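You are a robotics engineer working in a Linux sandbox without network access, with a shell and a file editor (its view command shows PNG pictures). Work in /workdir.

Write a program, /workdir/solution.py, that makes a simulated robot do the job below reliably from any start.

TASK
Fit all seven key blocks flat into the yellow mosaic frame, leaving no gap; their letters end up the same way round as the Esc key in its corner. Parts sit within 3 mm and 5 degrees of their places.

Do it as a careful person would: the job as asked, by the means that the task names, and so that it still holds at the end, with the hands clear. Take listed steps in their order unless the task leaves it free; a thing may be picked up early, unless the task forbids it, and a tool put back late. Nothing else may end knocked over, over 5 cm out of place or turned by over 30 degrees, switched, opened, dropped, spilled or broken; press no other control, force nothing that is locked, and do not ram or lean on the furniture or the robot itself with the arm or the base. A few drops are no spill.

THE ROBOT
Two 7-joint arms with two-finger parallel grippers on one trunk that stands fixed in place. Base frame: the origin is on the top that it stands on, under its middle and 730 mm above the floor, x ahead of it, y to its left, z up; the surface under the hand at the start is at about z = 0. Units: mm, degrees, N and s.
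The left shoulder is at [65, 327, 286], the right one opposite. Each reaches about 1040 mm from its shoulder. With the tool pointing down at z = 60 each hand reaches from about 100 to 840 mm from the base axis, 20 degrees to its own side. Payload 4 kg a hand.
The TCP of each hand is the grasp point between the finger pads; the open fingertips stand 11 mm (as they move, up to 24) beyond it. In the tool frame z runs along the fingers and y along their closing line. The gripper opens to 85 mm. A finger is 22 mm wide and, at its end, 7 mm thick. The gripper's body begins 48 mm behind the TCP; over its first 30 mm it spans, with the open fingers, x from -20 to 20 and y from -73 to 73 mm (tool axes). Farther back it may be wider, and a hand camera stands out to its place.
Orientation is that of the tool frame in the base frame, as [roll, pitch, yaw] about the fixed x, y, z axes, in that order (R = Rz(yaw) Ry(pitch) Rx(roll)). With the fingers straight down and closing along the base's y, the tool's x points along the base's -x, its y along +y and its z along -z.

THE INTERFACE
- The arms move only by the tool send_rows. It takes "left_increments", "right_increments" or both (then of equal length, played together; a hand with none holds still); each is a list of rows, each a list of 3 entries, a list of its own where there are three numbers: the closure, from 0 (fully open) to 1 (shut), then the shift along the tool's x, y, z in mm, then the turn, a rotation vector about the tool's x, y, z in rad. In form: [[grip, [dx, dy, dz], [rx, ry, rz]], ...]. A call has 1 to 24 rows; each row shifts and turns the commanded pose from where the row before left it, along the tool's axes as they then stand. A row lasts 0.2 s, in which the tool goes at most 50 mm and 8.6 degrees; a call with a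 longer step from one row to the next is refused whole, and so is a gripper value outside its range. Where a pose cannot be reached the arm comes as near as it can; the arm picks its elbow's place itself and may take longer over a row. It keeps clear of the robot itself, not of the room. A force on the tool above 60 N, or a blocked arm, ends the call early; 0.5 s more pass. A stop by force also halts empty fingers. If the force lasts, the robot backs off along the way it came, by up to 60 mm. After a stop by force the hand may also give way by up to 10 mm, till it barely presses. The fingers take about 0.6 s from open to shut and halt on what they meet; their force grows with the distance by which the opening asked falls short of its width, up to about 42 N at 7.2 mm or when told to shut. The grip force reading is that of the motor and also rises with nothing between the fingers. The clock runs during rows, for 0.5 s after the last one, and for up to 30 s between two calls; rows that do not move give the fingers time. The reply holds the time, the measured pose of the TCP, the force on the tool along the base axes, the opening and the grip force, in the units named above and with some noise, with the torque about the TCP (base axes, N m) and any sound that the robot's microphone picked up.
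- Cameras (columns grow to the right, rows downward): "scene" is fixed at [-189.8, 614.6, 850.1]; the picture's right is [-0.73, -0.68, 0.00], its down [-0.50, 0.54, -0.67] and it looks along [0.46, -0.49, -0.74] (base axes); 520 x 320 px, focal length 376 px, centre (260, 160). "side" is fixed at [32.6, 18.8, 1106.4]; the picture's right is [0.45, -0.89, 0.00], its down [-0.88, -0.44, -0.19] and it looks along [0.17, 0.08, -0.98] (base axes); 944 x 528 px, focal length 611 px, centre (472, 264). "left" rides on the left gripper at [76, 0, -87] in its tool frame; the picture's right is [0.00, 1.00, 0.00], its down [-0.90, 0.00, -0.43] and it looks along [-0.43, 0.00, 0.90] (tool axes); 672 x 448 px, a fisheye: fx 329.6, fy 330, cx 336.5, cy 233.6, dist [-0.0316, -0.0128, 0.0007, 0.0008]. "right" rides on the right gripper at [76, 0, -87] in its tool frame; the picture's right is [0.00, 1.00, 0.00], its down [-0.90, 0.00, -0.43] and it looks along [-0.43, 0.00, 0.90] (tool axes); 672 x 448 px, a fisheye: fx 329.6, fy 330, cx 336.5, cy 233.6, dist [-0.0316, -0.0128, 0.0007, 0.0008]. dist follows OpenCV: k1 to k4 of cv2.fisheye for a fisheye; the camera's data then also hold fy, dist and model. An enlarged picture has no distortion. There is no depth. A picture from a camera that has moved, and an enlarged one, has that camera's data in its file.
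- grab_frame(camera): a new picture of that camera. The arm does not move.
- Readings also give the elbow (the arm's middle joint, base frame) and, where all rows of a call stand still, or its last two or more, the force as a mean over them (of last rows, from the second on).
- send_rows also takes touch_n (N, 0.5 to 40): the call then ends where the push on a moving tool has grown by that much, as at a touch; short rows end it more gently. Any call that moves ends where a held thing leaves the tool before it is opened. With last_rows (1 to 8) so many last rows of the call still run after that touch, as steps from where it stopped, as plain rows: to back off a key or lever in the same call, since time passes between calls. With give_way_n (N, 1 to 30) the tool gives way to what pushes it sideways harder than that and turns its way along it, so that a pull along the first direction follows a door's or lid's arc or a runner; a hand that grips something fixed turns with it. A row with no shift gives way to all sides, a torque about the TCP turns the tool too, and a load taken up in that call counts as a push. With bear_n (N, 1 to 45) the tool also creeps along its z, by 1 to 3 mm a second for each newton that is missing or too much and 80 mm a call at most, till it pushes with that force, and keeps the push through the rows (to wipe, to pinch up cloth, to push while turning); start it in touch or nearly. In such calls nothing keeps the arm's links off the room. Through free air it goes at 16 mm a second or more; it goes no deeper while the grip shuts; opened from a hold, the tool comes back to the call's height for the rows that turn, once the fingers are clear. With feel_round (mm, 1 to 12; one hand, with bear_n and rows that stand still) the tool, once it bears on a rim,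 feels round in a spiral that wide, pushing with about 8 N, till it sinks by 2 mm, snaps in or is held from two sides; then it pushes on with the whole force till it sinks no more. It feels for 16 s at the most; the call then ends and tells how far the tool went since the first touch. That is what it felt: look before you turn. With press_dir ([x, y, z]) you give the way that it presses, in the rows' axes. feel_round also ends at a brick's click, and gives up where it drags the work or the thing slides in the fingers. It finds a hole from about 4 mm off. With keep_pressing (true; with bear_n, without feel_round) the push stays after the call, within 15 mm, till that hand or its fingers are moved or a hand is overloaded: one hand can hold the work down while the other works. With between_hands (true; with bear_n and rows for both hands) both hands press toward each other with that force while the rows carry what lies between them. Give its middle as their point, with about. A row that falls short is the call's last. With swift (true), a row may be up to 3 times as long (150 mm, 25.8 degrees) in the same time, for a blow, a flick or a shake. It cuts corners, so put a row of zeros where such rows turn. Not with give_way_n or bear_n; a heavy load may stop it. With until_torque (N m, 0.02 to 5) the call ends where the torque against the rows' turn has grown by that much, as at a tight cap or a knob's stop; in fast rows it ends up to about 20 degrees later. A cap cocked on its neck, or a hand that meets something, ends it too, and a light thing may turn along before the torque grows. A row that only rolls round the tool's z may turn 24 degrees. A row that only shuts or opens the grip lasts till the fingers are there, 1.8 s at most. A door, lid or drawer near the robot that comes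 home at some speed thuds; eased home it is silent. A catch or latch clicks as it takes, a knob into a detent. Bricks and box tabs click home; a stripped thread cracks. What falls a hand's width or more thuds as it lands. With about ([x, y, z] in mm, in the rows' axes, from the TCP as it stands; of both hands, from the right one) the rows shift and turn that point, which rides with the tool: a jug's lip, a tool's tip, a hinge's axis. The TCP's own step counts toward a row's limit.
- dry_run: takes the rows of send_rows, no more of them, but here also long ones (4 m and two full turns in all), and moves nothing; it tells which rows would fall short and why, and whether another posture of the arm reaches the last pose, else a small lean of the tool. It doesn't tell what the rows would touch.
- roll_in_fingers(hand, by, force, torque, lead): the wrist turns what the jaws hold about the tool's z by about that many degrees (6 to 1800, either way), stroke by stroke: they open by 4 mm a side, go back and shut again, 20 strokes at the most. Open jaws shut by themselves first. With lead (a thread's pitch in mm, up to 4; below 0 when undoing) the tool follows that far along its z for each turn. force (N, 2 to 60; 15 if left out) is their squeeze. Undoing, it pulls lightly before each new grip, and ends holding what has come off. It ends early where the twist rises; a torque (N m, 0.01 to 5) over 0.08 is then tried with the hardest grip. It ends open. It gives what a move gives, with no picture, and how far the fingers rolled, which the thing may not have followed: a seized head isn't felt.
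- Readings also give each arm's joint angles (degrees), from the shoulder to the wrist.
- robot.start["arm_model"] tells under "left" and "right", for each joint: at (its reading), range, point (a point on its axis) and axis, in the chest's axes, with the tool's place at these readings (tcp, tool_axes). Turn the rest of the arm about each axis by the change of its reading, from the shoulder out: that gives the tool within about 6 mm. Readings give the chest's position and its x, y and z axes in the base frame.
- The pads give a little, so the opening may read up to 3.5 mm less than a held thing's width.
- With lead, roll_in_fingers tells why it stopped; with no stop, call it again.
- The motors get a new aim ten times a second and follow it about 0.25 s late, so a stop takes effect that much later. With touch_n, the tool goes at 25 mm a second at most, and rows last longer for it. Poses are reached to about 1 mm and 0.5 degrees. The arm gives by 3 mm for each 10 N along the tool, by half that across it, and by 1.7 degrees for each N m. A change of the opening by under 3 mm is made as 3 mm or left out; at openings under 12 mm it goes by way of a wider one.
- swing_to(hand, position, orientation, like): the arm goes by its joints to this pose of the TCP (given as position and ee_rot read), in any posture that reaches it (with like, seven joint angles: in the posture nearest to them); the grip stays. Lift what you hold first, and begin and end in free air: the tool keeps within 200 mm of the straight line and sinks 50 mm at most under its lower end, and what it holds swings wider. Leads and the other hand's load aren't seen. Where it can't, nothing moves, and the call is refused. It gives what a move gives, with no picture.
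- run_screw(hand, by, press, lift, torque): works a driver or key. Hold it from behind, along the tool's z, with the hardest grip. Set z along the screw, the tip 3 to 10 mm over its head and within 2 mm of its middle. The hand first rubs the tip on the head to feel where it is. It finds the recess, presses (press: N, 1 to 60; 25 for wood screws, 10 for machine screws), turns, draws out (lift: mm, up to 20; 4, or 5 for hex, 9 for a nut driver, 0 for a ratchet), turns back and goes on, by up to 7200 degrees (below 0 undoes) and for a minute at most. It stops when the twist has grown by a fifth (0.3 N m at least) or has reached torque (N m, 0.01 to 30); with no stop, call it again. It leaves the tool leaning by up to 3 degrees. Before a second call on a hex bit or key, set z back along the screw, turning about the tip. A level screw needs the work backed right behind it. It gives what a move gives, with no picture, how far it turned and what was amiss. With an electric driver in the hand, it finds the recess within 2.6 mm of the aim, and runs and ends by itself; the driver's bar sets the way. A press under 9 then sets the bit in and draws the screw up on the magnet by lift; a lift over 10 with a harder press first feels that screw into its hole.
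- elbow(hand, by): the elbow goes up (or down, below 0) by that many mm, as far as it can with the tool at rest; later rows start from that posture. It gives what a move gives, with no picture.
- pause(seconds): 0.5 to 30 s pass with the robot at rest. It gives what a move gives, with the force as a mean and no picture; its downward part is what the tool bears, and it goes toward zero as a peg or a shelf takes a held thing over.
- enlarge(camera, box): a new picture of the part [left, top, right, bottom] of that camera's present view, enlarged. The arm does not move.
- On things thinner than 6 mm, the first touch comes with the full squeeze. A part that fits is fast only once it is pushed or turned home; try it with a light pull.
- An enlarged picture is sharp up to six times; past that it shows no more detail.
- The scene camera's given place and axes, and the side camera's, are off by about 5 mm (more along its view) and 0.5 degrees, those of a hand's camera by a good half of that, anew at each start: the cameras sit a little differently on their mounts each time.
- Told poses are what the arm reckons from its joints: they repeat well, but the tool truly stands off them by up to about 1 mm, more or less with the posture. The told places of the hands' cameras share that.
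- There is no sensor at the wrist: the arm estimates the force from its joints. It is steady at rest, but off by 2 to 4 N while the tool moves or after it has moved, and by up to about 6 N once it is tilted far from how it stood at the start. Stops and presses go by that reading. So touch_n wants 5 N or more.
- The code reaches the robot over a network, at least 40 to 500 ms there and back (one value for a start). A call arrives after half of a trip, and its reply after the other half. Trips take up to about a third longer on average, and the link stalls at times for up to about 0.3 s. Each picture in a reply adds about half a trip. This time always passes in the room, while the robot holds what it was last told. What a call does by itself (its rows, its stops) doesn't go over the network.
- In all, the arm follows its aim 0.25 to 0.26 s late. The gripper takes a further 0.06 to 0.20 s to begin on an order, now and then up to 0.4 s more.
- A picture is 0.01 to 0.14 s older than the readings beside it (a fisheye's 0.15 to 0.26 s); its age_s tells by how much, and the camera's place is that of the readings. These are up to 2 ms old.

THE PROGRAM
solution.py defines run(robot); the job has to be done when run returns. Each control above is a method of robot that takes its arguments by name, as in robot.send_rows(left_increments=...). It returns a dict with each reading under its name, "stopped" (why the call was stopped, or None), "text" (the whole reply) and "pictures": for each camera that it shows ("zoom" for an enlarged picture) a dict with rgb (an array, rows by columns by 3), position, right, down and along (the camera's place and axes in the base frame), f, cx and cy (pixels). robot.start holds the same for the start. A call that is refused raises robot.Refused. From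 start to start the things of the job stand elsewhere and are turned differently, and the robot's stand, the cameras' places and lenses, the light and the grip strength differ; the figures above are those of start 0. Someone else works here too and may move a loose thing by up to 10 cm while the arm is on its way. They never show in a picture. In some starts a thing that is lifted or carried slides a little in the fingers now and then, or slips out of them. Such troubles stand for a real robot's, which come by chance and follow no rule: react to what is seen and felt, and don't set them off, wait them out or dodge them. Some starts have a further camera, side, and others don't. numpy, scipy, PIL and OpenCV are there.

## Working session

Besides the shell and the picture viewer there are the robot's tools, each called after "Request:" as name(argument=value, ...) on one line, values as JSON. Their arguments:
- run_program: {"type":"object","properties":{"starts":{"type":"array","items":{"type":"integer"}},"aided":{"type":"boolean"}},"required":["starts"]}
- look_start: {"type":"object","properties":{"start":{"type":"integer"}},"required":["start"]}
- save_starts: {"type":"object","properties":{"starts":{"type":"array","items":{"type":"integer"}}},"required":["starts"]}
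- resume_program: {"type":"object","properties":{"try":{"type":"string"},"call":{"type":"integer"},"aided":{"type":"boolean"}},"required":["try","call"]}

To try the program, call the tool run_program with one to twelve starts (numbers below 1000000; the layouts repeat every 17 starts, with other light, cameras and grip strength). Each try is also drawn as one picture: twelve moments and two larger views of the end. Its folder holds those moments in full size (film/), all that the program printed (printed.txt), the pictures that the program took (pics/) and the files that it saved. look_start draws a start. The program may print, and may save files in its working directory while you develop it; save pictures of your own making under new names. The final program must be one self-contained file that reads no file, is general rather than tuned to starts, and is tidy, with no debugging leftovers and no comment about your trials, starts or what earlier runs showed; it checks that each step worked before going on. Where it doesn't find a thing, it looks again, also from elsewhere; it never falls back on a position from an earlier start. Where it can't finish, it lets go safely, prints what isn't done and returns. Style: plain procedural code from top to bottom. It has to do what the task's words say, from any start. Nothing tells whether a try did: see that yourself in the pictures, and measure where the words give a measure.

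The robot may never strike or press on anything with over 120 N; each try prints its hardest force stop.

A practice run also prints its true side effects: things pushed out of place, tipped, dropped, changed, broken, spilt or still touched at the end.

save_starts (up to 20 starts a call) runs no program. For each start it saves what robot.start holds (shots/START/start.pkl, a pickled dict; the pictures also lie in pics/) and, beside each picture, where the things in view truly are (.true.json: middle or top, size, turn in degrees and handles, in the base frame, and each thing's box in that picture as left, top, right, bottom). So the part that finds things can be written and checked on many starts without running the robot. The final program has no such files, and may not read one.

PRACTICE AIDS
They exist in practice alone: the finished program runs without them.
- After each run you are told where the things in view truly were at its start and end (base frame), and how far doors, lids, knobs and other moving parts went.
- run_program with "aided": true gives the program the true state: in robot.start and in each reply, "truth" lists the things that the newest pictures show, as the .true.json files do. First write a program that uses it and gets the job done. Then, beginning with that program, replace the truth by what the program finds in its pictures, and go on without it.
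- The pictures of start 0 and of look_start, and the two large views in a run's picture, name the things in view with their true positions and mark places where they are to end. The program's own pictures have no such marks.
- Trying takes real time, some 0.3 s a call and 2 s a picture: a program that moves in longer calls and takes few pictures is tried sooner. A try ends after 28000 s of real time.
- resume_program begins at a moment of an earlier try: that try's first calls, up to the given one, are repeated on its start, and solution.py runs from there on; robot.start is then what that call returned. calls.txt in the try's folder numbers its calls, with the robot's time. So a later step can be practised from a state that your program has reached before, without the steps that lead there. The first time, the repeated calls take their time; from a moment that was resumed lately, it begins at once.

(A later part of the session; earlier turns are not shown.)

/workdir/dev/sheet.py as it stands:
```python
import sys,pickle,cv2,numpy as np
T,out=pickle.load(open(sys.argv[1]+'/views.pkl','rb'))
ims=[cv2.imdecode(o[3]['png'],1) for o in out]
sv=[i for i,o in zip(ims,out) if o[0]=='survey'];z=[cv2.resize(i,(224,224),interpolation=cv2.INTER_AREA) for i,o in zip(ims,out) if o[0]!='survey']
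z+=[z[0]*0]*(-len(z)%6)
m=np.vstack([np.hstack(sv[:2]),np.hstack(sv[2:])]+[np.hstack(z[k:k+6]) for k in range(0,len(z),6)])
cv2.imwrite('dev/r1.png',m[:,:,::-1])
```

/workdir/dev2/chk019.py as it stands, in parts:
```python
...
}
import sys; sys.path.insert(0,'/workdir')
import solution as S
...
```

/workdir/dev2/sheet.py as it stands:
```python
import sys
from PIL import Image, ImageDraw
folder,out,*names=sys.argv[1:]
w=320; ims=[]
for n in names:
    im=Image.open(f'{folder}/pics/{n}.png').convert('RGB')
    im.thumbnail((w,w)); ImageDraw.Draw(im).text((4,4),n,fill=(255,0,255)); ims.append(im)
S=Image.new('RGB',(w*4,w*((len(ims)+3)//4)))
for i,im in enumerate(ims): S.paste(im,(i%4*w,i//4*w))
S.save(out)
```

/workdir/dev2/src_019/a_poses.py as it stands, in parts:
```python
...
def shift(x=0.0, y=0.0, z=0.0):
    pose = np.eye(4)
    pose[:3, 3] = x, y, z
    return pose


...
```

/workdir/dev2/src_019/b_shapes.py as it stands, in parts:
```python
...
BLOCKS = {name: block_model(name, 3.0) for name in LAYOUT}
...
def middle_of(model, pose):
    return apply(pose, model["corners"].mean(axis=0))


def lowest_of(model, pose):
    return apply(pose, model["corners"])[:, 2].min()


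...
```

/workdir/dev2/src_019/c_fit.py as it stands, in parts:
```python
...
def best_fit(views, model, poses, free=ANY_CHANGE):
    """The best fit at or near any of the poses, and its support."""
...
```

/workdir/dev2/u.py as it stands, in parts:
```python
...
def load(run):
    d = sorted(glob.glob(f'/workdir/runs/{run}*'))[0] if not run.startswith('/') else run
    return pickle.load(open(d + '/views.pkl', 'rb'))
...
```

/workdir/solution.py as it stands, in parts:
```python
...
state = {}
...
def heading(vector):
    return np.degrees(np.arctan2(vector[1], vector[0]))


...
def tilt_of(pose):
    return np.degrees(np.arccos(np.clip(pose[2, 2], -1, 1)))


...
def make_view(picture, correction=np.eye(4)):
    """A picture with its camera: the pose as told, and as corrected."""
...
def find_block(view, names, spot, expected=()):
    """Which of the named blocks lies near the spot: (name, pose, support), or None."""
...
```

Request:
run_program(starts=[53,54,55,56,57,58,59,60,61,62,63,64], aided=false)

```text
start 53: the program ran to its end; ended at 505 s after 255 calls; force stops 0; side effects: none; picture: runs/020_start53/film.png
truly, at the start (base frame, mm): mosaic frame middle [270.0, 189.0, 14.0], turned 157.0 degrees; blue key block middle [462.0, -84.0, 18.0], turned -71.0 degrees; red key block middle [321.0, 38.0, 24.0], turned -111.0 degrees; cream key block middle [429.0, 327.0, 17.0], turned 154.0 degrees; green key block middle [364.0, -185.0, 26.0], turned -90.0 degrees; black key block middle [439.0, 445.0, 22.0], turned -149.0 degrees; orange key block middle [281.0, 616.0, 22.0], turned 180.0 degrees; grey key block middle [322.0, 404.0, 26.0], turned 167.0 degrees; right block board middle [296.0, -108.0, 5.0], turned -73.0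 degrees; left block board middle [298.0, 480.0, 5.0], turned -90.0 degrees
truly, at the end (base frame, mm): mosaic frame middle [270.0, 189.0, 14.0], turned 157.0 degrees; blue key block middle [237.0, 160.0, 28.0], turned 158.0 degrees; red key block middle [267.0, 158.0, 28.0], turned 157.0 degrees; cream key block middle [257.0, 183.0, 28.0], turned 157.0 degrees; green key block middle [305.0, 173.0, 28.0], turned 157.0 degrees; black key block middle [241.0, 220.0, 28.0], turned 157.0 degrees; orange key block middle [275.0, 227.0, 28.0], turned 157.0 degrees; grey key block middle [307.0, 204.0, 28.0], turned 157.0 degrees
Done: all seven blocks lie flat in the frame.

start 54: the program ran to its end; ended at 507 s after 241 calls; force stops 0; side effects: none; picture: runs/020_start54/film.png
truly, at the start (base frame, mm): mosaic frame middle [325.0, 118.0, 14.0], turned -42.0 degrees; blue key block middle [279.0, -75.0, 26.0], turned 62.0 degrees; red key block middle [221.0, 2.0, 26.0], turned -151.0 degrees; cream key block middle [529.0, 340.0, 26.0], turned -145.0 degrees; green key block middle [83.0, -151.0, 26.0], turned 153.0 degrees; black key block middle [546.0, 242.0, 26.0], turned 41.0 degrees; orange key block middle [566.0, 422.0, 26.0], turned -42.0 degrees; grey key block middle [692.0, 324.0, 26.0], turned 74.0 degrees; left block board middle [562.0, 344.0, 5.0], turned -138.0 degrees; right block board middle [179.0, -86.0, 5.0], turned -134.0 degrees
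truly, at the end (base frame, mm): mosaic frame middle [325.0, 118.0, 14.0], turned -42.0 degrees; blue key block middle [365.0, 134.0, 28.0], turned -42.0 degrees; red key block middle [337.0, 146.0, 28.0], turned -42.0 degrees; cream key block middle [339.0, 119.0, 28.0], turned -42.0 degrees; green key block middle [296.0, 144.0, 28.0], turned -42.0 degrees; black key block middle [341.0, 79.0, 28.0], turned -42.0 degrees; orange key block middle [306.0, 83.0, 28.0], turned -42.0 degrees; grey key block middle [284.0, 116.0, 28.0], turned -42.0 degrees
move_block cream: stopped in row 10 (left hand): the held thing left the tool; the commanded pose is now the measured one
Done: all seven blocks lie flat in the frame.

start 55: the program ran to its end; ended at 416 s after 248 calls; force stops 0; side effects: none; picture: runs/020_start55/film.png
truly, at the start (base frame, mm): mosaic frame middle [368.0, 196.0, 14.0], turned 10.0 degrees; blue key block middle [435.0, -128.0, 25.0], turned 68.0 degrees; red key block middle [391.0, 46.0, 26.0], turned -85.0 degrees; cream key block middle [242.0, 614.0, 26.0], turned -175.0 degrees; green key block middle [279.0, 40.0, 23.0], turned 1.0 degrees; black key block middle [397.0, 453.0, 22.0], turned 4.0 degrees; orange key block middle [329.0, 565.0, 26.0], turned -3.0 degrees; grey key block middle [316.0, 349.0, 21.0], turned -160.0 degrees; right block board middle [303.0, -96.0, 5.0], turned -82.0 degrees; left block board middle [261.0, 495.0, 5.0], turned -85.0 degrees
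truly, at the end (base frame, mm): mosaic frame middle [368.0, 196.0, 14.0], turned 10.0 degrees; blue key block middle [381.0, 238.0, 28.0], turned 10.0 degrees; red key block middle [353.0, 223.0, 28.0], turned 10.0 degrees; cream key block middle [375.0, 207.0, 28.0], turned 11.0 degrees; green key block middle [330.0, 189.0, 28.0], turned 9.0 degrees; black key block middle [409.0, 184.0, 28.0], turned 10.0 degrees; orange key block middle [385.0, 160.0, 28.0], turned 10.0 degrees; grey key block middle [345.0, 162.0, 28.0], turned 10.0 degrees
move_block cream: stopped in row 7 (left hand): the held thing left the tool; the commanded pose is now the measured one
Done: all seven blocks lie flat in the frame.

start 56: the program ran to its end; ended at 396 s after 225 calls; force stops 0; side effects: none; picture: runs/020_start56/film.png
truly, at the start (base frame, mm): mosaic frame middle [395.0, -230.0, 14.0], turned -56.0 degrees; blue key block middle [439.0, -600.0, 26.0], turned 175.0 degrees; red key block middle [363.0, -403.0, 23.0], turned -77.0 degrees; cream key block middle [315.0, 39.0, 26.0], turned -154.0 degrees; green key block middle [288.0, -585.0, 26.0], turned -101.0 degrees; black key block middle [418.0, 5.0, 26.0], turned -126.0 degrees; orange key block middle [476.0, 97.0, 22.0], turned 116.0 degrees; grey key block middle [295.0, 189.0, 20.0], turned 30.0 degrees; right block board middle [348.0, -548.0, 5.0], turned -109.0 degrees; left block board middle [339.0, 38.0, 5.0], turned -92.0 degrees
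truly, at the end (base frame, mm): mosaic frame middle [395.0, -230.0, 14.0], turned -56.0 degrees; blue key block middle [438.0, -225.0, 28.0], turned -56.0 degrees; red key block middle [414.0, -206.0, 28.0], turned -57.0 degrees; cream key block middle [409.0, -234.0, 28.0], turned -56.0 degrees; green key block middle [374.0, -198.0, 28.0], turned -56.0 degrees; black key block middle [401.0, -273.0, 28.0], turned -56.0 degrees; orange key block middle [369.0, -259.0, 28.0], turned -56.0 degrees; grey key block middle [355.0, -222.0, 28.0], turned -56.0 degrees
move_block green: stopped in row 8 (right hand): the held thing left the tool; the commanded pose is now the measured one
Done: all seven blocks lie flat in the frame.

start 57: the program ran to its end; ended at 488 s after 252 calls; force stops 0; side effects: none; picture: runs/020_start57/film.png
truly, at the start (base frame, mm): mosaic frame middle [362.0, 171.0, 14.0], turned -8.0 degrees; blue key block middle [423.0, -124.0, 26.0], turned 39.0 degrees; red key block middle [345.0, -253.0, 26.0], turned 175.0 degrees; cream key block middle [332.0, 322.0, 26.0], turned -172.0 degrees; green key block middle [392.0, 4.0, 22.0], turned -134.0 degrees; black key block middle [454.0, 318.0, 26.0], turned 159.0 degrees; orange key block middle [378.0, 542.0, 26.0], turned -179.0 degrees; grey key block middle [279.0, 515.0, 26.0], turned -159.0 degrees; left block board middle [348.0, 418.0, 5.0], turned -89.0 degrees; right block board middle [371.0, -143.0, 5.0], turned -84.0 degrees
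truly, at the end (base frame, mm): mosaic frame middle [362.0, 171.0, 14.0], turned -8.0 degrees; blue key block middle [386.0, 207.0, 28.0], turned -8.0 degrees; red key block middle [357.0, 201.0, 28.0], turned -8.0 degrees; cream key block middle [373.0, 179.0, 28.0], turned -8.0 degrees; green key block middle [324.0, 177.0, 28.0], turned -8.0 degrees; black key block middle [397.0, 147.0, 28.0], turned -8.0 degrees; orange key block middle [366.0, 132.0, 28.0], turned -8.0 degrees; grey key block middle [330.0, 147.0, 28.0], turned -8.0 degrees
move_block blue: the fingers did not close on it
move_block blue: it is not where it was
Done: all seven blocks lie flat in the frame.

start 58: the program ran to its end; ended at 453 s after 241 calls; force stops 0; side effects: none; picture: runs/020_start58/film.png
truly, at the start (base frame, mm): mosaic frame middle [342.0, 106.0, 14.0], turned -11.0 degrees; blue key block middle [360.0, -147.0, 26.0], turned -156.0 degrees; red key block middle [250.0, -202.0, 26.0], turned 89.0 degrees; cream key block middle [232.0, 360.0, 26.0], turned 89.0 degrees; green key block middle [332.0, -326.0, 26.0], turned -121.0 degrees; black key block middle [303.0, 280.0, 25.0], turned 159.0 degrees; orange key block middle [313.0, 461.0, 26.0], turned -39.0 degrees; grey key block middle [400.0, 450.0, 26.0], turned -179.0 degrees; right block board middle [309.0, -211.0, 5.0], turned -85.0 degrees; left block board middle [295.0, 412.0, 5.0], turned -98.0 degrees
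truly, at the end (base frame, mm): mosaic frame middle [342.0, 106.0, 14.0], turned -11.0 degrees; blue key block middle [369.0, 140.0, 28.0], turned -11.0 degrees; red key block middle [338.0, 137.0, 28.0], turned -11.0 degrees; cream key block middle [354.0, 114.0, 28.0], turned -11.0 degrees; green key block middle [305.0, 114.0, 28.0], turned -12.0 degrees; black key block middle [377.0, 80.0, 28.0], turned -12.0 degrees; orange key block middle [344.0, 67.0, 28.0], turned -12.0 degrees; grey key block middle [308.0, 84.0, 28.0], turned -11.0 degrees
Done: all seven blocks lie flat in the frame.

start 59: the program ran to its end; ended at 492 s after 242 calls; force stops 0; side effects: none; picture: runs/020_start59/film.png
truly, at the start (base frame, mm): mosaic frame middle [240.0, 200.0, 14.0], turned 62.0 degrees; blue key block middle [393.0, 85.0, 18.0], turned -2.0 degrees; red key block middle [250.0, 29.0, 25.0], turned -86.0 degrees; cream key block middle [285.0, 358.0, 26.0], turned 174.0 degrees; green key block middle [314.0, -188.0, 26.0], turned 40.0 degrees; black key block middle [298.0, 447.0, 26.0], turned 6.0 degrees; orange key block middle [257.0, 530.0, 26.0], turned -98.0 degrees; grey key block middle [321.0, 626.0, 20.0], turned 29.0 degrees; left block board middle [285.0, 475.0, 5.0], turned -89.0 degrees; right block board middle [336.0, -92.0, 5.0], turned -83.0 degrees
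truly, at the end (base frame, mm): mosaic frame middle [240.0, 200.0, 14.0], turned 62.0 degrees; blue key block middle [215.0, 235.0, 28.0], turned 62.0 degrees; red key block middle [210.0, 205.0, 28.0], turned 62.0 degrees; cream key block middle [236.0, 213.0, 28.0], turned 62.0 degrees; green key block middle [222.0, 166.0, 28.0], turned 62.0 degrees; black key block middle [274.0, 225.0, 28.0], turned 62.0 degrees; orange key block middle [278.0, 191.0, 28.0], turned 62.0 degrees; grey key block middle [252.0, 160.0, 28.0], turned 62.0 degrees
Done: all seven blocks lie flat in the frame.

start 60: the program ran to its end; ended at 537 s after 251 calls; force stops 0; side effects: none; picture: runs/020_start60/film.png
truly, at the start (base frame, mm): mosaic frame middle [411.0, 222.0, 14.0], turned -95.0 degrees; blue key block middle [436.0, -129.0, 26.0], turned 17.0 degrees; red key block middle [351.0, -218.0, 26.0], turned -24.0 degrees; cream key block middle [290.0, 389.0, 26.0], turned 155.0 degrees; green key block middle [441.0, 23.0, 26.0], turned 115.0 degrees; black key block middle [440.0, 405.0, 26.0], turned 171.0 degrees; orange key block middle [396.0, 519.0, 26.0], turned 69.0 degrees; grey key block middle [382.0, 620.0, 26.0], turned 50.0 degrees; right block board middle [370.0, -101.0, 5.0], turned -77.0 degrees; left block board middle [333.0, 479.0, 5.0], turned -87.0 degrees
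truly, at the end (base frame, mm): mosaic frame middle [411.0, 222.0, 14.0], turned -95.0 degrees; blue key block middle [448.0, 199.0, 28.0], turned -95.0 degrees; red key block middle [440.0, 230.0, 28.0], turned -95.0 degrees; cream key block middle [420.0, 213.0, 28.0], turned -95.0 degrees; green key block middle [415.0, 261.0, 28.0], turned -95.0 degrees; black key block middle [388.0, 185.0, 28.0], turned -95.0 degrees; orange key block middle [372.0, 216.0, 28.0], turned -95.0 degrees; grey key block middle [385.0, 253.0, 28.0], turned -95.0 degrees
move_block cream: the fingers met something on their way
Done: all seven blocks lie flat in the frame.

start 61: the program ran to its end; ended at 383 s after 223 calls; force stops 0; side effects: none; picture: runs/020_start61/film.png
truly, at the start (base frame, mm): mosaic frame middle [482.0, -52.0, 14.0], turned 88.0 degrees; blue key block middle [455.0, -240.0, 22.0], turned -104.0 degrees; red key block middle [354.0, -211.0, 26.0], turned 73.0 degrees; cream key block middle [360.0, 175.0, 26.0], turned 55.0 degrees; green key block middle [367.0, -368.0, 26.0], turned -37.0 degrees; black key block middle [400.0, 366.0, 22.0], turned 83.0 degrees; orange key block middle [293.0, 285.0, 26.0], turned 6.0 degrees; grey key block middle [298.0, 379.0, 22.0], turned 104.0 degrees; right block board middle [286.0, -320.0, 5.0], turned -111.0 degrees; left block board middle [348.0, 230.0, 5.0], turned -90.0 degrees
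truly, at the end (base frame, mm): mosaic frame middle [482.0, -51.0, 14.0], turned 88.0 degrees; blue key block middle [444.0, -31.0, 28.0], turned 88.0 degrees; red key block middle [453.0, -60.0, 28.0], turned 88.0 degrees; cream key block middle [474.0, -42.0, 28.0], turned 88.0 degrees; green key block middle [481.0, -90.0, 28.0], turned 87.0 degrees; black key block middle [503.0, -13.0, 28.0], turned 89.0 degrees; orange key block middle [522.0, -44.0, 28.0], turned 88.0 degrees; grey key block middle [510.0, -82.0, 28.0], turned 88.0 degrees
Done: all seven blocks lie flat in the frame.

start 62: the program ran to its end; ended at 487 s after 270 calls; force stops 0; side effects: none; picture: runs/020_start62/film.png
truly, at the start (base frame, mm): mosaic frame middle [483.0, 32.0, 14.0], turned -24.0 degrees; blue key block middle [454.0, -280.0, 26.0], turned -128.0 degrees; red key block middle [296.0, -339.0, 26.0], turned -169.0 degrees; cream key block middle [359.0, 279.0, 26.0], turned 39.0 degrees; green key block middle [471.0, -160.0, 24.0], turned -168.0 degrees; black key block middle [391.0, 419.0, 26.0], turned -128.0 degrees; orange key block middle [282.0, 385.0, 26.0], turned -17.0 degrees; grey key block middle [467.0, 328.0, 25.0], turned 109.0 degrees; right block board middle [345.0, -257.0, 5.0], turned -110.0 degrees; left block board middle [342.0, 304.0, 5.0], turned -95.0 degrees
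truly, at the end (base frame, mm): mosaic frame middle [483.0, 32.0, 14.0], turned -24.0 degrees; blue key block middle [517.0, 60.0, 28.0], turned -24.0 degrees; red key block middle [486.0, 63.0, 28.0], turned -24.0 degrees; cream key block middle [496.0, 37.0, 28.0], turned -24.0 degrees; green key block middle [448.0, 48.0, 28.0], turned -25.0 degrees; black key block middle [511.0, 0.0, 28.0], turned -23.0 degrees; orange key block middle [476.0, -7.0, 28.0], turned -24.0 degrees; grey key block middle [445.0, 18.0, 28.0], turned -24.0 degrees
move_block blue: stopped in row 5 (right hand): the held thing left the tool; the commanded pose is now the measured one
Done: all seven blocks lie flat in the frame.

start 63: the program ran to its end; ended at 468 s after 248 calls; force stops 0; side effects: none; picture: runs/020_start63/film.png
truly, at the start (base frame, mm): mosaic frame middle [239.0, 189.0, 14.0], turned -11.0 degrees; blue key block middle [428.0, -66.0, 26.0], turned 96.0 degrees; red key block middle [274.0, 15.0, 26.0], turned -13.0 degrees; cream key block middle [355.0, 365.0, 25.0], turned -55.0 degrees; green key block middle [307.0, -199.0, 26.0], turned 93.0 degrees; black key block middle [335.0, 620.0, 26.0], turned -83.0 degrees; orange key block middle [253.0, 386.0, 26.0], turned -12.0 degrees; grey key block middle [336.0, 522.0, 26.0], turned 144.0 degrees; right block board middle [315.0, -89.0, 5.0], turned -79.0 degrees; left block board middle [303.0, 496.0, 5.0], turned -90.0 degrees
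truly, at the end (base frame, mm): mosaic frame middle [239.0, 189.0, 14.0], turned -11.0 degrees; blue key block middle [265.0, 224.0, 28.0], turned -11.0 degrees; red key block middle [234.0, 220.0, 28.0], turned -11.0 degrees; cream key block middle [249.0, 196.0, 28.0], turned -11.0 degrees; green key block middle [200.0, 197.0, 28.0], turned -12.0 degrees; black key block middle [272.0, 163.0, 28.0], turned -10.0 degrees; orange key block middle [240.0, 150.0, 28.0], turned -11.0 degrees; grey key block middle [204.0, 166.0, 28.0], turned -11.0 degrees
move_block green: stopped in row 14 (right hand): the held thing left the tool; the commanded pose is now the measured one
Done: all seven blocks lie flat in the frame.

start 64: the program ran to its end; ended at 453 s after 239 calls; force stops 0; side effects: none; picture: runs/020_start64/film.png
truly, at the start (base frame, mm): mosaic frame middle [378.0, -288.0, 14.0], turned 84.0 degrees; blue key block middle [383.0, -547.0, 26.0], turned 122.0 degrees; red key block middle [322.0, -437.0, 26.0], turned 98.0 degrees; cream key block middle [294.0, 40.0, 26.0], turned 46.0 degrees; green key block middle [379.0, -660.0, 26.0], turned -113.0 degrees; black key block middle [426.0, -91.0, 26.0], turned 169.0 degrees; orange key block middle [401.0, 39.0, 26.0], turned -107.0 degrees; grey key block middle [404.0, 137.0, 26.0], turned -116.0 degrees; right block board middle [348.0, -540.0, 5.0], turned -90.0 degrees; left block board middle [347.0, 17.0, 5.0], turned -80.0 degrees
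truly, at the end (base frame, mm): mosaic frame middle [378.0, -288.0, 14.0], turned 84.0 degrees; blue key block middle [341.0, -265.0, 28.0], turned 84.0 degrees; red key block middle [348.0, -295.0, 28.0], turned 84.0 degrees; cream key block middle [370.0, -278.0, 28.0], turned 84.0 degrees; green key block middle [373.0, -327.0, 28.0], turned 83.0 degrees; black key block middle [401.0, -252.0, 28.0], turned 84.0 degrees; orange key block middle [417.0, -284.0, 28.0], turned 84.0 degrees; grey key block middle [403.0, -320.0, 28.0], turned 84.0 degrees
move_block green: stopped in row 4 (right hand): the held thing left the tool; the commanded pose is now the measured one
Done: all seven blocks lie flat in the frame.
```

```bash
cd /workdir && python - <<'EOF'
s=open('dev2/chk019.py').read()
a=s.index('E={'); b=s.index('import sys')
s=s[:a]+'''E={
53:[(270,189,157),(237,160,158),(267,158,157),(257,183,157),(305,173,157),(241,220,157),(275,227,157),(307,204,157)],
54:[(325,118,-42),(365,134,-42),(337,146,-42),(339,119,-42),(296,144,-42),(341,79,-42),(306,83,-42),(284,116,-42)],
55:[(368,196,10),(381,238,10),(353,223,10),(375,207,11),(330,189,9),(409,184,10),(385,160,10),(345,162,10)],
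56:[(395,-230,-56),(438,-225,-56),(414,-206,-57),(409,-234,-56),(374,-198,-56),(401,-273,-56),(369,-259,-56),(355,-222,-56)],
57:[(362,171,-8),(386,207,-8),(357,201,-8),(373,179,-8),(324,177,-8),(397,147,-8),(366,132,-8),(330,147,-8)],
58:[(342,106,-11),(369,140,-11),(338,137,-11),(354,114,-11),(305,114,-12),(377,80,-12),(344,67,-12),(308,84,-11)],
59:[(240,200,62),(215,235,62),(210,205,62),(236,213,62),(222,166,62),(274,225,62),(278,191,62),(252,160,62)],
60:[(411,222,-95),(448,199,-95),(440,230,-95),(420,213,-95),(415,261,-95),(388,185,-95),(372,216,-95),(385,253,-95)],
61:[(482,-51,88),(444,-31,88),(453,-60,88),(474,-42,88),(481,-90,87),(503,-13,89),(522,-44,88),(510,-82,88)],
62:[(483,32,-24),(517,60,-24),(486,63,-24),(496,37,-24),(448,48,-25),(511,0,-23),(476,-7,-24),(445,18,-24)],
63:[(239,189,-11),(265,224,-11),(234,220,-11),(249,196,-11),(200,197,-12),(272,163,-10),(240,150,-11),(204,166,-11)],
64:[(378,-288,84),(341,-265,84),(348,-295,84),(370,-278,84),(373,-327,83),(401,-252,84),(417,-284,84),(403,-320,84)],
}
'''+s[b:]
open('dev2/chk020.py','w').write(s)
EOF
python dev2/chk020.py; ls runs/020_start60/pics | grep png | tail -22 | tr '\n' ' '; tail -60 runs/020_start60/calls.txt | tr '\n' ';'
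```

```text
53 worst mm 2.0 worst deg 1 [1.5 1.1 1.1 1.1 2.  1.4 0.5]
54 worst mm 0.9 worst deg 0 [0.6 0.4 0.6 0.9 0.8 0.7 0.7]
55 worst mm 1.5 worst deg 1 [1.5 0.8 0.7 0.6 0.2 1.  0.9]
56 worst mm 1.6 worst deg 1 [0.9 0.6 1.6 0.5 0.9 0.3 0.4]
57 worst mm 0.9 worst deg 0 [0.9 0.6 0.3 0.7 0.2 0.1 0.4]
58 worst mm 1.2 worst deg 1 [1.1 1.1 1.  0.8 1.2 0.2 0.8]
59 worst mm 1.4 worst deg 0 [0.4 0.3 0.1 0.4 0.8 0.5 1.4]
60 worst mm 1.4 worst deg 0 [1.  1.  1.4 1.2 1.  0.3 0. ]
61 worst mm 2.0 worst deg 1 [0.7 0.5 1.5 1.  0.9 2.  1.5]
62 worst mm 1.4 worst deg 1 [1.4 1.  0.5 0.5 1.3 0.4 0.6]
63 worst mm 1.8 worst deg 1 [1.2 1.6 1.3 1.8 0.8 1.1 1.6]
64 worst mm 1.5 worst deg 1 [1.1 0.8 0.7 1.5 0.1 1.5 0.7]
188_zoom.png 200_zoom.png 201_zoom.png 208_zoom.png 210_zoom.png 213_zoom.png 215_zoom.png 221_zoom.png 230_zoom.png 231_zoom.png 239_zoom.png 242_zoom.png 244_zoom.png 246_zoom.png 252_zoom.png 262_zoom.png 264_zoom.png 271_zoom.png 281_zoom.png 283_zoom.png 290_zoom.png 292_zoom.png 192 405.7 s elbow;193 406.1 s enlarge;194 406.8 s enlarge;195 408.8 s send_rows;196 410.8 s send_rows;197 413.5 s send_rows;198 415.4 s send_rows;199 416.7 s send_rows;200 419.2 s send_rows;201 419.6 s enlarge;202 422.5 s send_rows;203 424.0 s elbow;204 424.4 s enlarge;205 429.9 s send_rows;206 430.3 s enlarge;207 432.6 s send_rows;208 432.9 s enlarge;209 439.8 s dry_run;210 444.5 s send_rows;211 448.6 s send_rows;212 450.2 s elbow;213 450.6 s enlarge;214 452.4 s send_rows;215 454.9 s send_rows;216 456.4 s send_rows;217 458.1 s send_rows;218 459.3 s send_rows;219 463.4 s send_rows;220 466.7 s send_rows;221 470.0 s send_rows;222 470.4 s enlarge;223 472.6 s send_rows;224 473.0 s enlarge;225 476.7 s dry_run;226 481.0 s send_rows;227 484.6 s send_rows;228 488.3 s send_rows;229 490.8 s elbow;230 491.2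 s enlarge;231 493.0 s send_rows;232 495.6 s send_rows;233 497.3 s send_rows;234 498.9 s send_rows;235 502.6 s send_rows;236 506.3 s send_rows;237 507.8 s elbow;238 511.5 s send_rows;239 513.7 s elbow;240 514.1 s enlarge;241 514.8 s enlarge;242 516.6 s send_rows;243 518.7 s send_rows;244 521.3 s send_rows;245 523.0 s send_rows;246 524.3 s send_rows;247 526.9 s send_rows;248 527.2 s enlarge;249 530.1 s send_rows;250 530.5 s enlarge;251 536.7 s send_rows;
```

```bash
cd /workdir && python dev2/sheet.py runs/020_start60 dev2/s60.png 244_zoom 246_zoom 252_zoom 262_zoom 264_zoom 271_zoom 281_zoom 292_zoom && python - <<'EOF'
import json,numpy as np
for n in ['244','246','252','262','264','271']:
    d=json.load(open(f'/workdir/runs/020_start60/pics/{n}_zoom.json')); print(n,d['position'],d['along'])
EOF
```

```text
244 [401.3, 370.0, 203.3] [-0.2787, 0.3681, -0.8871]
246 [280.4, 321.3, 220.6] [-0.2785, 0.3681, -0.8872]
252 [216.4, 265.9, 192.0] [0.2283, 0.5372, -0.812]
262 [239.3, 359.5, 221.1] [-0.0236, 0.3826, -0.9236]
264 [366.2, 327.3, 204.3] [-0.0242, 0.3822, -0.9238]
271 [249.9, 416.2, 226.4] [0.2336, -0.1148, -0.9656]
```

View /workdir/dev2/s60.png

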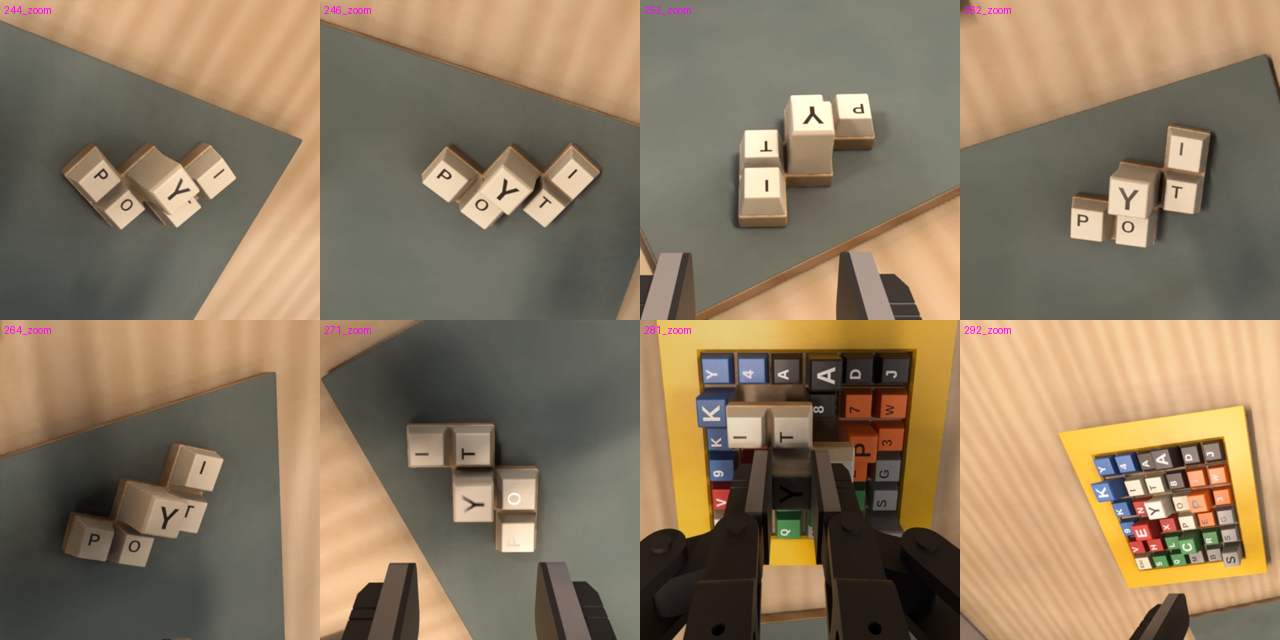

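```bash
cd /workdir && cat > dev2/rep60.py <<'EOF'
import sys, json, numpy as np
sys.path.insert(0,'/workdir')
import solution as S
from PIL import Image
def pic(folder,n):
    d=json.load(open(f'{folder}/pics/{n}.json')); d['rgb']=np.array(Image.open(f'{folder}/pics/{n}.png').convert('RGB')); return d
F='runs/020_start60'
S.state.update(frame=None,placed=set(),loose={})
def V(n):
    v=S.make_view(pic(F,n)); v.update(cover=np.zeros((0,6,4)),load=np.zeros((0,6,4))); return v
def axis_spot(v):
    px=np.array(v['image'].shape[1::-1])/2; ray=v['camera'][:3,:3]@np.r_[(px-v['centre'])/v['focal'],1]; e=v['camera'][:3,3]
    return e+ray*(20-e[2])/ray[2]
for n in ['244','246','252','262','264','271']:
    v=V(n+'_zoom'); f=S.find_block(v,['cream'],axis_spot(v))
    print(n, None if f is None else (np.round(f[1][:3,3],1), round(S.heading(f[1][:,0]),1), round(S.tilt_of(f[1]),1), round(f[2],2)))
EOF
python dev2/rep60.py; cat runs/020_start60/printed.txt
```

```text
244 (array([288.9, 390.6,   8.4]), np.float64(155.7), np.float64(0.2), np.float64(0.63))
246 (array([288.8, 389.8,  20.9]), np.float64(64.3), np.float64(171.7), np.float64(0.6))
252 (array([289.7, 387. ,  10.3]), np.float64(155.1), np.float64(0.4), np.float64(0.59))
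262 (array([290.5, 396.3,   9.9]), np.float64(154.7), np.float64(0.5), np.float64(0.6))
264 (array([291.5, 395.5,   9.5]), np.float64(154.8), np.float64(0.2), np.float64(0.59))
271 (array([292.9, 394.9,   9.3]), np.float64(154.3), np.float64(2.4), np.float64(0.62))
move_block cream: the fingers met something on their way
Done: all seven blocks lie flat in the frame.
```

```bash
cd /workdir && cat >> dev2/rep60.py <<'EOF'
print()
def d(p): return (np.round(p[:3,3],1).tolist(), round(float(S.heading(p[:,0])),1), round(float(S.tilt_of(p)),1))
vs=[V('244_zoom'),V('246_zoom')]
m=S.BLOCKS['cream']
up=S.find_block(vs[0],['cream'],axis_spot(vs[0]))[1]; dn=S.find_block(vs[1],['cream'],axis_spot(vs[1]))[1]
for lab,p in (('up',up),('down',dn)):
    ray=S.middle_of(m,p)-vs[1]['camera'][:3,3]
    seeds=[S.shift(*ray/np.linalg.norm(ray)*k)@p for k in (0,2,-2,4,-4,6)]
    q,s=S.best_fit(vs,m,seeds); print(lab,d(q),round(s,3),[round(S.best_fit([v],m,[q])[1],3) for v in vs], S.lowest_of(m,q))
import glob,os
for f in sorted(glob.glob(F+'/pics/0[0-3]*_zoom.png')):
    n=os.path.basename(f)[:-4]; v=V(n); sp=axis_spot(v)
    if np.linalg.norm(sp[:2]-[290,389])<50:
        r=S.find_block(v,['cream'],sp); print('survey',n,r and (d(r[1]),r[2]))
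EOF
python dev2/rep60.py | tail -5
```

```text
271 (array([292.9, 394.9,   9.3]), np.float64(154.3), np.float64(2.4), np.float64(0.62))

up ([288.5, 390.7, 7.7], 155.3, 0.2) 0.554 [np.float64(0.628), np.float64(0.595)] 8.001121543943404
down ([289.0, 390.8, 16.3], 65.4, 177.4) 0.495 [np.float64(0.415), np.float64(0.557)] -16.82332508577784
survey 011_zoom (([292.3, 391.0, 21.2], 65.8, 177.7), np.float64(0.6774628785986908))
```

```bash
cd /workdir && cat dev2/u.py src/z_dev.py src/y_drop.txt && grep -n 'keep(\|show(' src/*.py && sed -n '/^def look_at/,/^def take/p' src/h_act.py && sed -n '/^def find_block/,/^def missing/p' src/f_look.py && ls runs | tr '\n' ' ' && du -sh runs && df -h . | tail -1
```

```text
import sys, pickle, glob
sys.path.insert(0, '/workdir')
import numpy as np, cv2
import solution as S
from solution import *
np.set_printoptions(precision=2, suppress=True, linewidth=250)
def load(run):
    d = sorted(glob.glob(f'/workdir/runs/{run}*'))[0] if not run.startswith('/') else run
    return pickle.load(open(d + '/views.pkl', 'rb'))
def rec_view(rec):
    state.update(pickle.loads(pickle.dumps(rec['state']))); state['reading'] = rec['reading']
    p = dict(rec['p']); p['rgb'] = cv2.imdecode(p.pop('png'), 1)
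    return hand_view(rec['hand'], p)
def draw(view, things, scale=1.5, cover=None):
    img = cv2.resize(np.uint8(view['image']), None, fx=scale, fy=scale, interpolation=cv2.INTER_CUBIC)[:, :, ::-1].copy()
    for model, pose, col, name in things:
        vv = S.view_of(name, view, pose[:3, 3]) if cover is None else view
        idx = visible(vv, model, pose, model["points"])
        P = apply(pose, model['points'][idx]); T = model['tangents'][idx] @ pose[:3, :3].T
        a = (project(view, P - T * 0.8) + 0.5) * scale - 0.5; b = (project(view, P + T * 0.8) + 0.5) * scale - 0.5
        for p, q in zip(a, b): cv2.line(img, tuple(np.int32(p * 16)), tuple(np.int32(q * 16)), col, 1, cv2.LINE_AA, 4)
    return img
def sheet(imgs, cols=2, name='/workdir/dev2/r1.png', size=None):
    if size: imgs = [cv2.resize(i, (size, int(size * i.shape[0] / i.shape[1])), interpolation=cv2.INTER_AREA) for i in imgs]
    h = max(i.shape[0] for i in imgs); w = max(i.shape[1] for i in imgs)
    rows = (len(imgs) + cols - 1) // cols
    out = np.zeros((rows * h, cols * w, 3), np.uint8)
    for k, i in enumerate(imgs): out[k // cols * h:k // cols * h + i.shape[0], k % cols * w:k % cols * w + i.shape[1]] = i
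    cv2.imwrite(name, out)


import pickle, time, traceback
np.set_printoptions(precision=2, suppress=True, linewidth=250)
DEV = {}
def fmt(x):
    if isinstance(x, (float, np.floating)): return '%.2f' % x
    if isinstance(x, tuple): return '(' + ' '.join(map(fmt, x)) + ')'
    return str(x)
def log(*a):
    if 'log' in DEV: print('%.1f' % state['reading']['clock'], *map(fmt, a), file=DEV['log'], flush=True)
def six(p): return np.array([*p[:3, 3], *turn_of(p)])
def show(h, n, options):
    r = state['reading']
    log('  >', h[0], n, ','.join(options), np.array(r[h + '_position']).round(), 'err', tool_pose(h)[:3, 3] - state['aim'][h][:3, 3], 'q', np.array(r[h + '_joint angles']).astype(int),
        'F', r[h + '_wrist_force'], 'w', r[h + '_gripper_width'], (r['stopped'] or '')[:110])
def keep(hand, picture, view):
    if 'views' not in DEV: return
    p = dict(picture); p['png'] = cv2.imencode('.jpg', p.pop('rgb'), [cv2.IMWRITE_JPEG_QUALITY, 98, cv2.IMWRITE_JPEG_SAMPLING_FACTOR, cv2.IMWRITE_JPEG_SAMPLING_FACTOR_444])[1]
    tag = '/'.join(f.name for f in traceback.extract_stack()[-5:-2])
    log('PIC', len(DEV['views']), tag)
    DEV['views'].append(dict(tag=tag, hand=hand, p=p, tool=tool_pose(hand), reading={k: v for k, v in state['reading'].items() if k not in ('pictures', 'arm_model')},
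        state={k: pickle.loads(pickle.dumps(state[k])) for k in ('frame', 'loose', 'placed', 'load', 'correction', 'room', 'shoulder', 'posts', 'active')}))
plain_run = run
def run(robot):
    DEV.update(log=open('log.txt', 'w'), views=[]); t0 = time.time(); c0 = time.process_time()
    try:
        plain_run(robot)
    finally:
        log('real', time.time() - t0, 'cpu', time.process_time() - c0)
        pickle.dump(DEV['views'], open('views.pkl', 'wb')); np.save('plain.npy', np.packbits(state['plain']))

plain_fit_in = fit_in
DROP = {}
def fit_in(hand, name):
    if 'rng' not in DROP:
        DROP['rng'] = np.random.default_rng(int(abs(state['robot'].start['left_position'][0] * 1000 + state['robot'].start['pictures']['left']['rgb'].sum())) % 10**6); DROP['done'] = set()
    rng = DROP['rng']
    if name in DROP['done'] or rng.random() > DROP_SHARE:
        DROP['done'].add(name)
        return plain_fit_in(hand, name)
    DROP['done'].add(name)
    if DROP_MODE == 'shift':
        a = rng.uniform(0, 2 * np.pi); r = rng.choice([8, 20, 40, 75, 100])
        state['frame'] = shift(r * np.cos(a), r * np.sin(a)) @ state['frame'] @ turn(z=rng.uniform(-30, 30) * (r > 10))
        log('SHIFT', name, r); print('test shift', name, r)
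        return plain_fit_in(hand, name)
    if DROP_MODE == 'frame':
        goal = shift(*rng.uniform(-45, 45, 2), 0) @ place_of(name) @ turn(z=rng.uniform(-25, 25)) @ inv(state['load'][1])
        travel(hand, goal)
    else:
        for _ in range(100):
            spots = [s for s in MAP_GRID[::12, ::12][shrunk(state['plain'], 40)[::12, ::12]] * [1, 1, 0] if (s[:2] @ state['room'][:, :2].T + state['room'][:, 2]).max() < 0 and min(norm(s[:2] - p) for p in state['posts']) > 230
                     and all(norm(apply(p, m['corners'])[:, :2] - s[:2], axis=1).min() > 70 for m, p in known_things())] + [state['taken_from'][:3, 3]]
            a = rng.uniform(0, 2 * np.pi)
            goal = shift(*spots[rng.integers(len(spots))]) @ turn(*np.array([np.cos(a), np.sin(a), 0]) * rng.uniform(65, 85)) @ turn(z=rng.uniform(0, 360)) @ DOWN
            goal = lifted(goal, state['load'])
            if strain(hand, goal) < 10 and can_follow(hand, arc(hand, state['aim'][hand], goal, state['load'])): break
        travel(hand, goal)
    log('DROP', name)
    state['opening'][hand] = 80.0; follow(hand, [state['aim'][hand]] * 3)
    follow(hand, line(state['aim'][hand], state['aim'][hand] @ shift(z=-40)))
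    state['opening'][hand] = 0.0; follow(hand, [state['aim'][hand]] * 3)
    raise Setback('test drop')
src/e_motion.py:92:        show(hand, len(part), options)  # dev
src/e_motion.py:156:    show(hand, "swing", {})  # dev
src/f_look.py:39:    keep(hand, picture, view)  # dev
src/z_dev.py:13:def show(h, n, options):
src/z_dev.py:17:def keep(hand, picture, view):
def look_at(hand, name):
    """Measure a loose block's pose from two sides; each further try looks from other ones."""
    model, expected = BLOCKS[name], state["loose"][name]
    spot, views = middle_of(model, expected), []
    for tool in two_view_poses(hand, spot, wrap(spin_of(hand) + 100 * (state["tries"][name] > 1)), CLOSE_HEIGHT):
        travel(hand, tool)
        views.append(close_view(hand, spot, 66))
    found = find_block(views[1], [name], spot, [expected])
    if found is None:
        lose(name, expected)
        raise Setback("it is not where it was")
    ray = middle_of(model, found[1]) - views[1]["camera"][:3, 3]
    seeds = [shift(*ray / norm(ray) * depth) @ found[1] for depth in (0, 2, -2, 4, -4, 6)]
    state["loose"][name], support = best_fit([view_of(name, view, spot) for view in views], model, seeds + [expected])
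    log("stereo", name, support, six(inv(found[1]) @ state["loose"][name]), lowest_of(model, state["loose"][name]), tilt_of(state["loose"][name]))  # dev
    if support < WEAK_SUPPORT:
        state["loose"][name] = found[1]
        raise Setback("its two views do not agree")


def take(hand, name, grasp):
def find_block(view, names, spot, expected=()):
    """Which of the named blocks lies near the spot: (name, pose, support), or None."""
    found = [(None, None, FAIR_SUPPORT)]
    for tilts, least in (((0, 30), FAIR_SUPPORT), ((30, 120), 0.55), ((120, 180), SURE_SUPPORT)):
        for name in names:
            model, sight = BLOCKS[name], view_of(name, view, spot)
            poses = likely_poses(sight, name, spot, tilts) + list(expected)
            poses = [pose for pose in poses if has_colour(sight, name, pose)]
            if poses:
                pose, support = best_fit([sight], model, poses + [at_rest(model, poses[0])])
                free = not any(touching(model, pose, BLOCKS[other], place_of(other), -3) for other in state["placed"])
                log("   try", name, tilts, support, free, lowest_of(model, pose))  # dev
                if support > least and free and -20 < lowest_of(model, pose) < 50 and has_colour(sight, name, pose):
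                    found.append((name, pose, support))
        best = max(found, key=lambda entry: entry[2])
        if best[2] > SURE_SUPPORT:
            break
    log("found", best[0], best[2], spot, best[0] and (middle_of(BLOCKS[best[0]], best[1]), heading(best[1][:, 0]), tilt_of(best[1])))  # dev
    return best if best[0] else None


def missing_blocks():
002_start0 003_start8 004_start0 005_start17 005_start20 006_start18 006_start19 006_start21 006_start22 006_start23 006_start24 006_start25 006_start26 007_start0 008_start0 009_start0 009_start2 010_start1 010_start12 010_start3 010_start4 010_start7 010_start8 011_start10 011_start11 011_start13 011_start14 011_start15 011_start16 011_start17 011_start19 011_start20 011_start5 011_start6 011_start9 012_start16 012_start17 012_start2 012_start8 013_start2 013_start3 013_start5 013_start8 014_start27 014_start28 015_start0 015_start13 015_start4 015_start9 016_start1 016_start12 016_start15 016_start6 017_start29 017_start30 017_start31 017_start32 017_start33 017_start34 017_start35 017_start36 017_start37 017_start38 017_start39 017_start40 018_start10 018_start11 018_start14 018_start7 019_start41 019_start42 019_start43 019_start44 019_start45 019_start46 019_start47 019_start48 019_start49 019_start50 019_start51 019_start52 020_start53 020_start54 020_start55 020_start56 020_start57 020_start58 020_start59 020_start60 020_start61 020_start62 020_start63 020_start64 4.9G	runs
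/dev/vda        252G  6.4G   75G   8% /
```

```bash
cd /workdir && grep -h ' stereo ' runs/01[2-8]_*/log.txt | awk '{print $(NF-1), $NF, $4, $3}' | sort -n | awk 'NR<=8{print} {a[NR]=$0} END{print "..."; for(i=NR-10;i<=NR;i++) print a[i]; print NR}'; echo; grep -h ' stereo ' runs/01[2-8]_*/log.txt | awk '{print $4, $3, $(NF-1), $NF}' | sort -n | head -12
```

```text
-2.25 13.53 0.63 black
-1.82 16.02 0.53 orange
-1.67 1.43 0.59 red
-1.64 22.26 0.59 black
-1.61 1.03 0.52 blue
-1.52 150.91 0.54 grey
-1.33 13.47 0.59 black
-1.32 11.58 0.51 grey
...
10.55 15.69 0.67 black
10.77 0.69 0.62 red
11.04 0.47 0.64 red
11.12 0.54 0.69 red
11.18 127.44 0.63 red
11.27 20.63 0.69 green
11.46 0.61 0.56 cream
13.05 0.72 0.52 red
22.84 92.36 0.58 grey
24.37 0.58 0.61 black
28.20 0.67 0.64 red
339

0.46 cream -1.32 18.51
0.46 orange 6.86 1.04
0.47 cream 9.57 0.31
0.48 cream 8.47 0.94
0.48 cream 8.68 0.79
0.50 cream 10.19 0.41
0.50 cream 8.20 0.22
0.50 cream 8.78 0.18
0.50 cream 9.22 0.59
0.51 green -0.22 95.25
0.51 grey -1.32 11.58
0.52 blue -1.06 93.76
```

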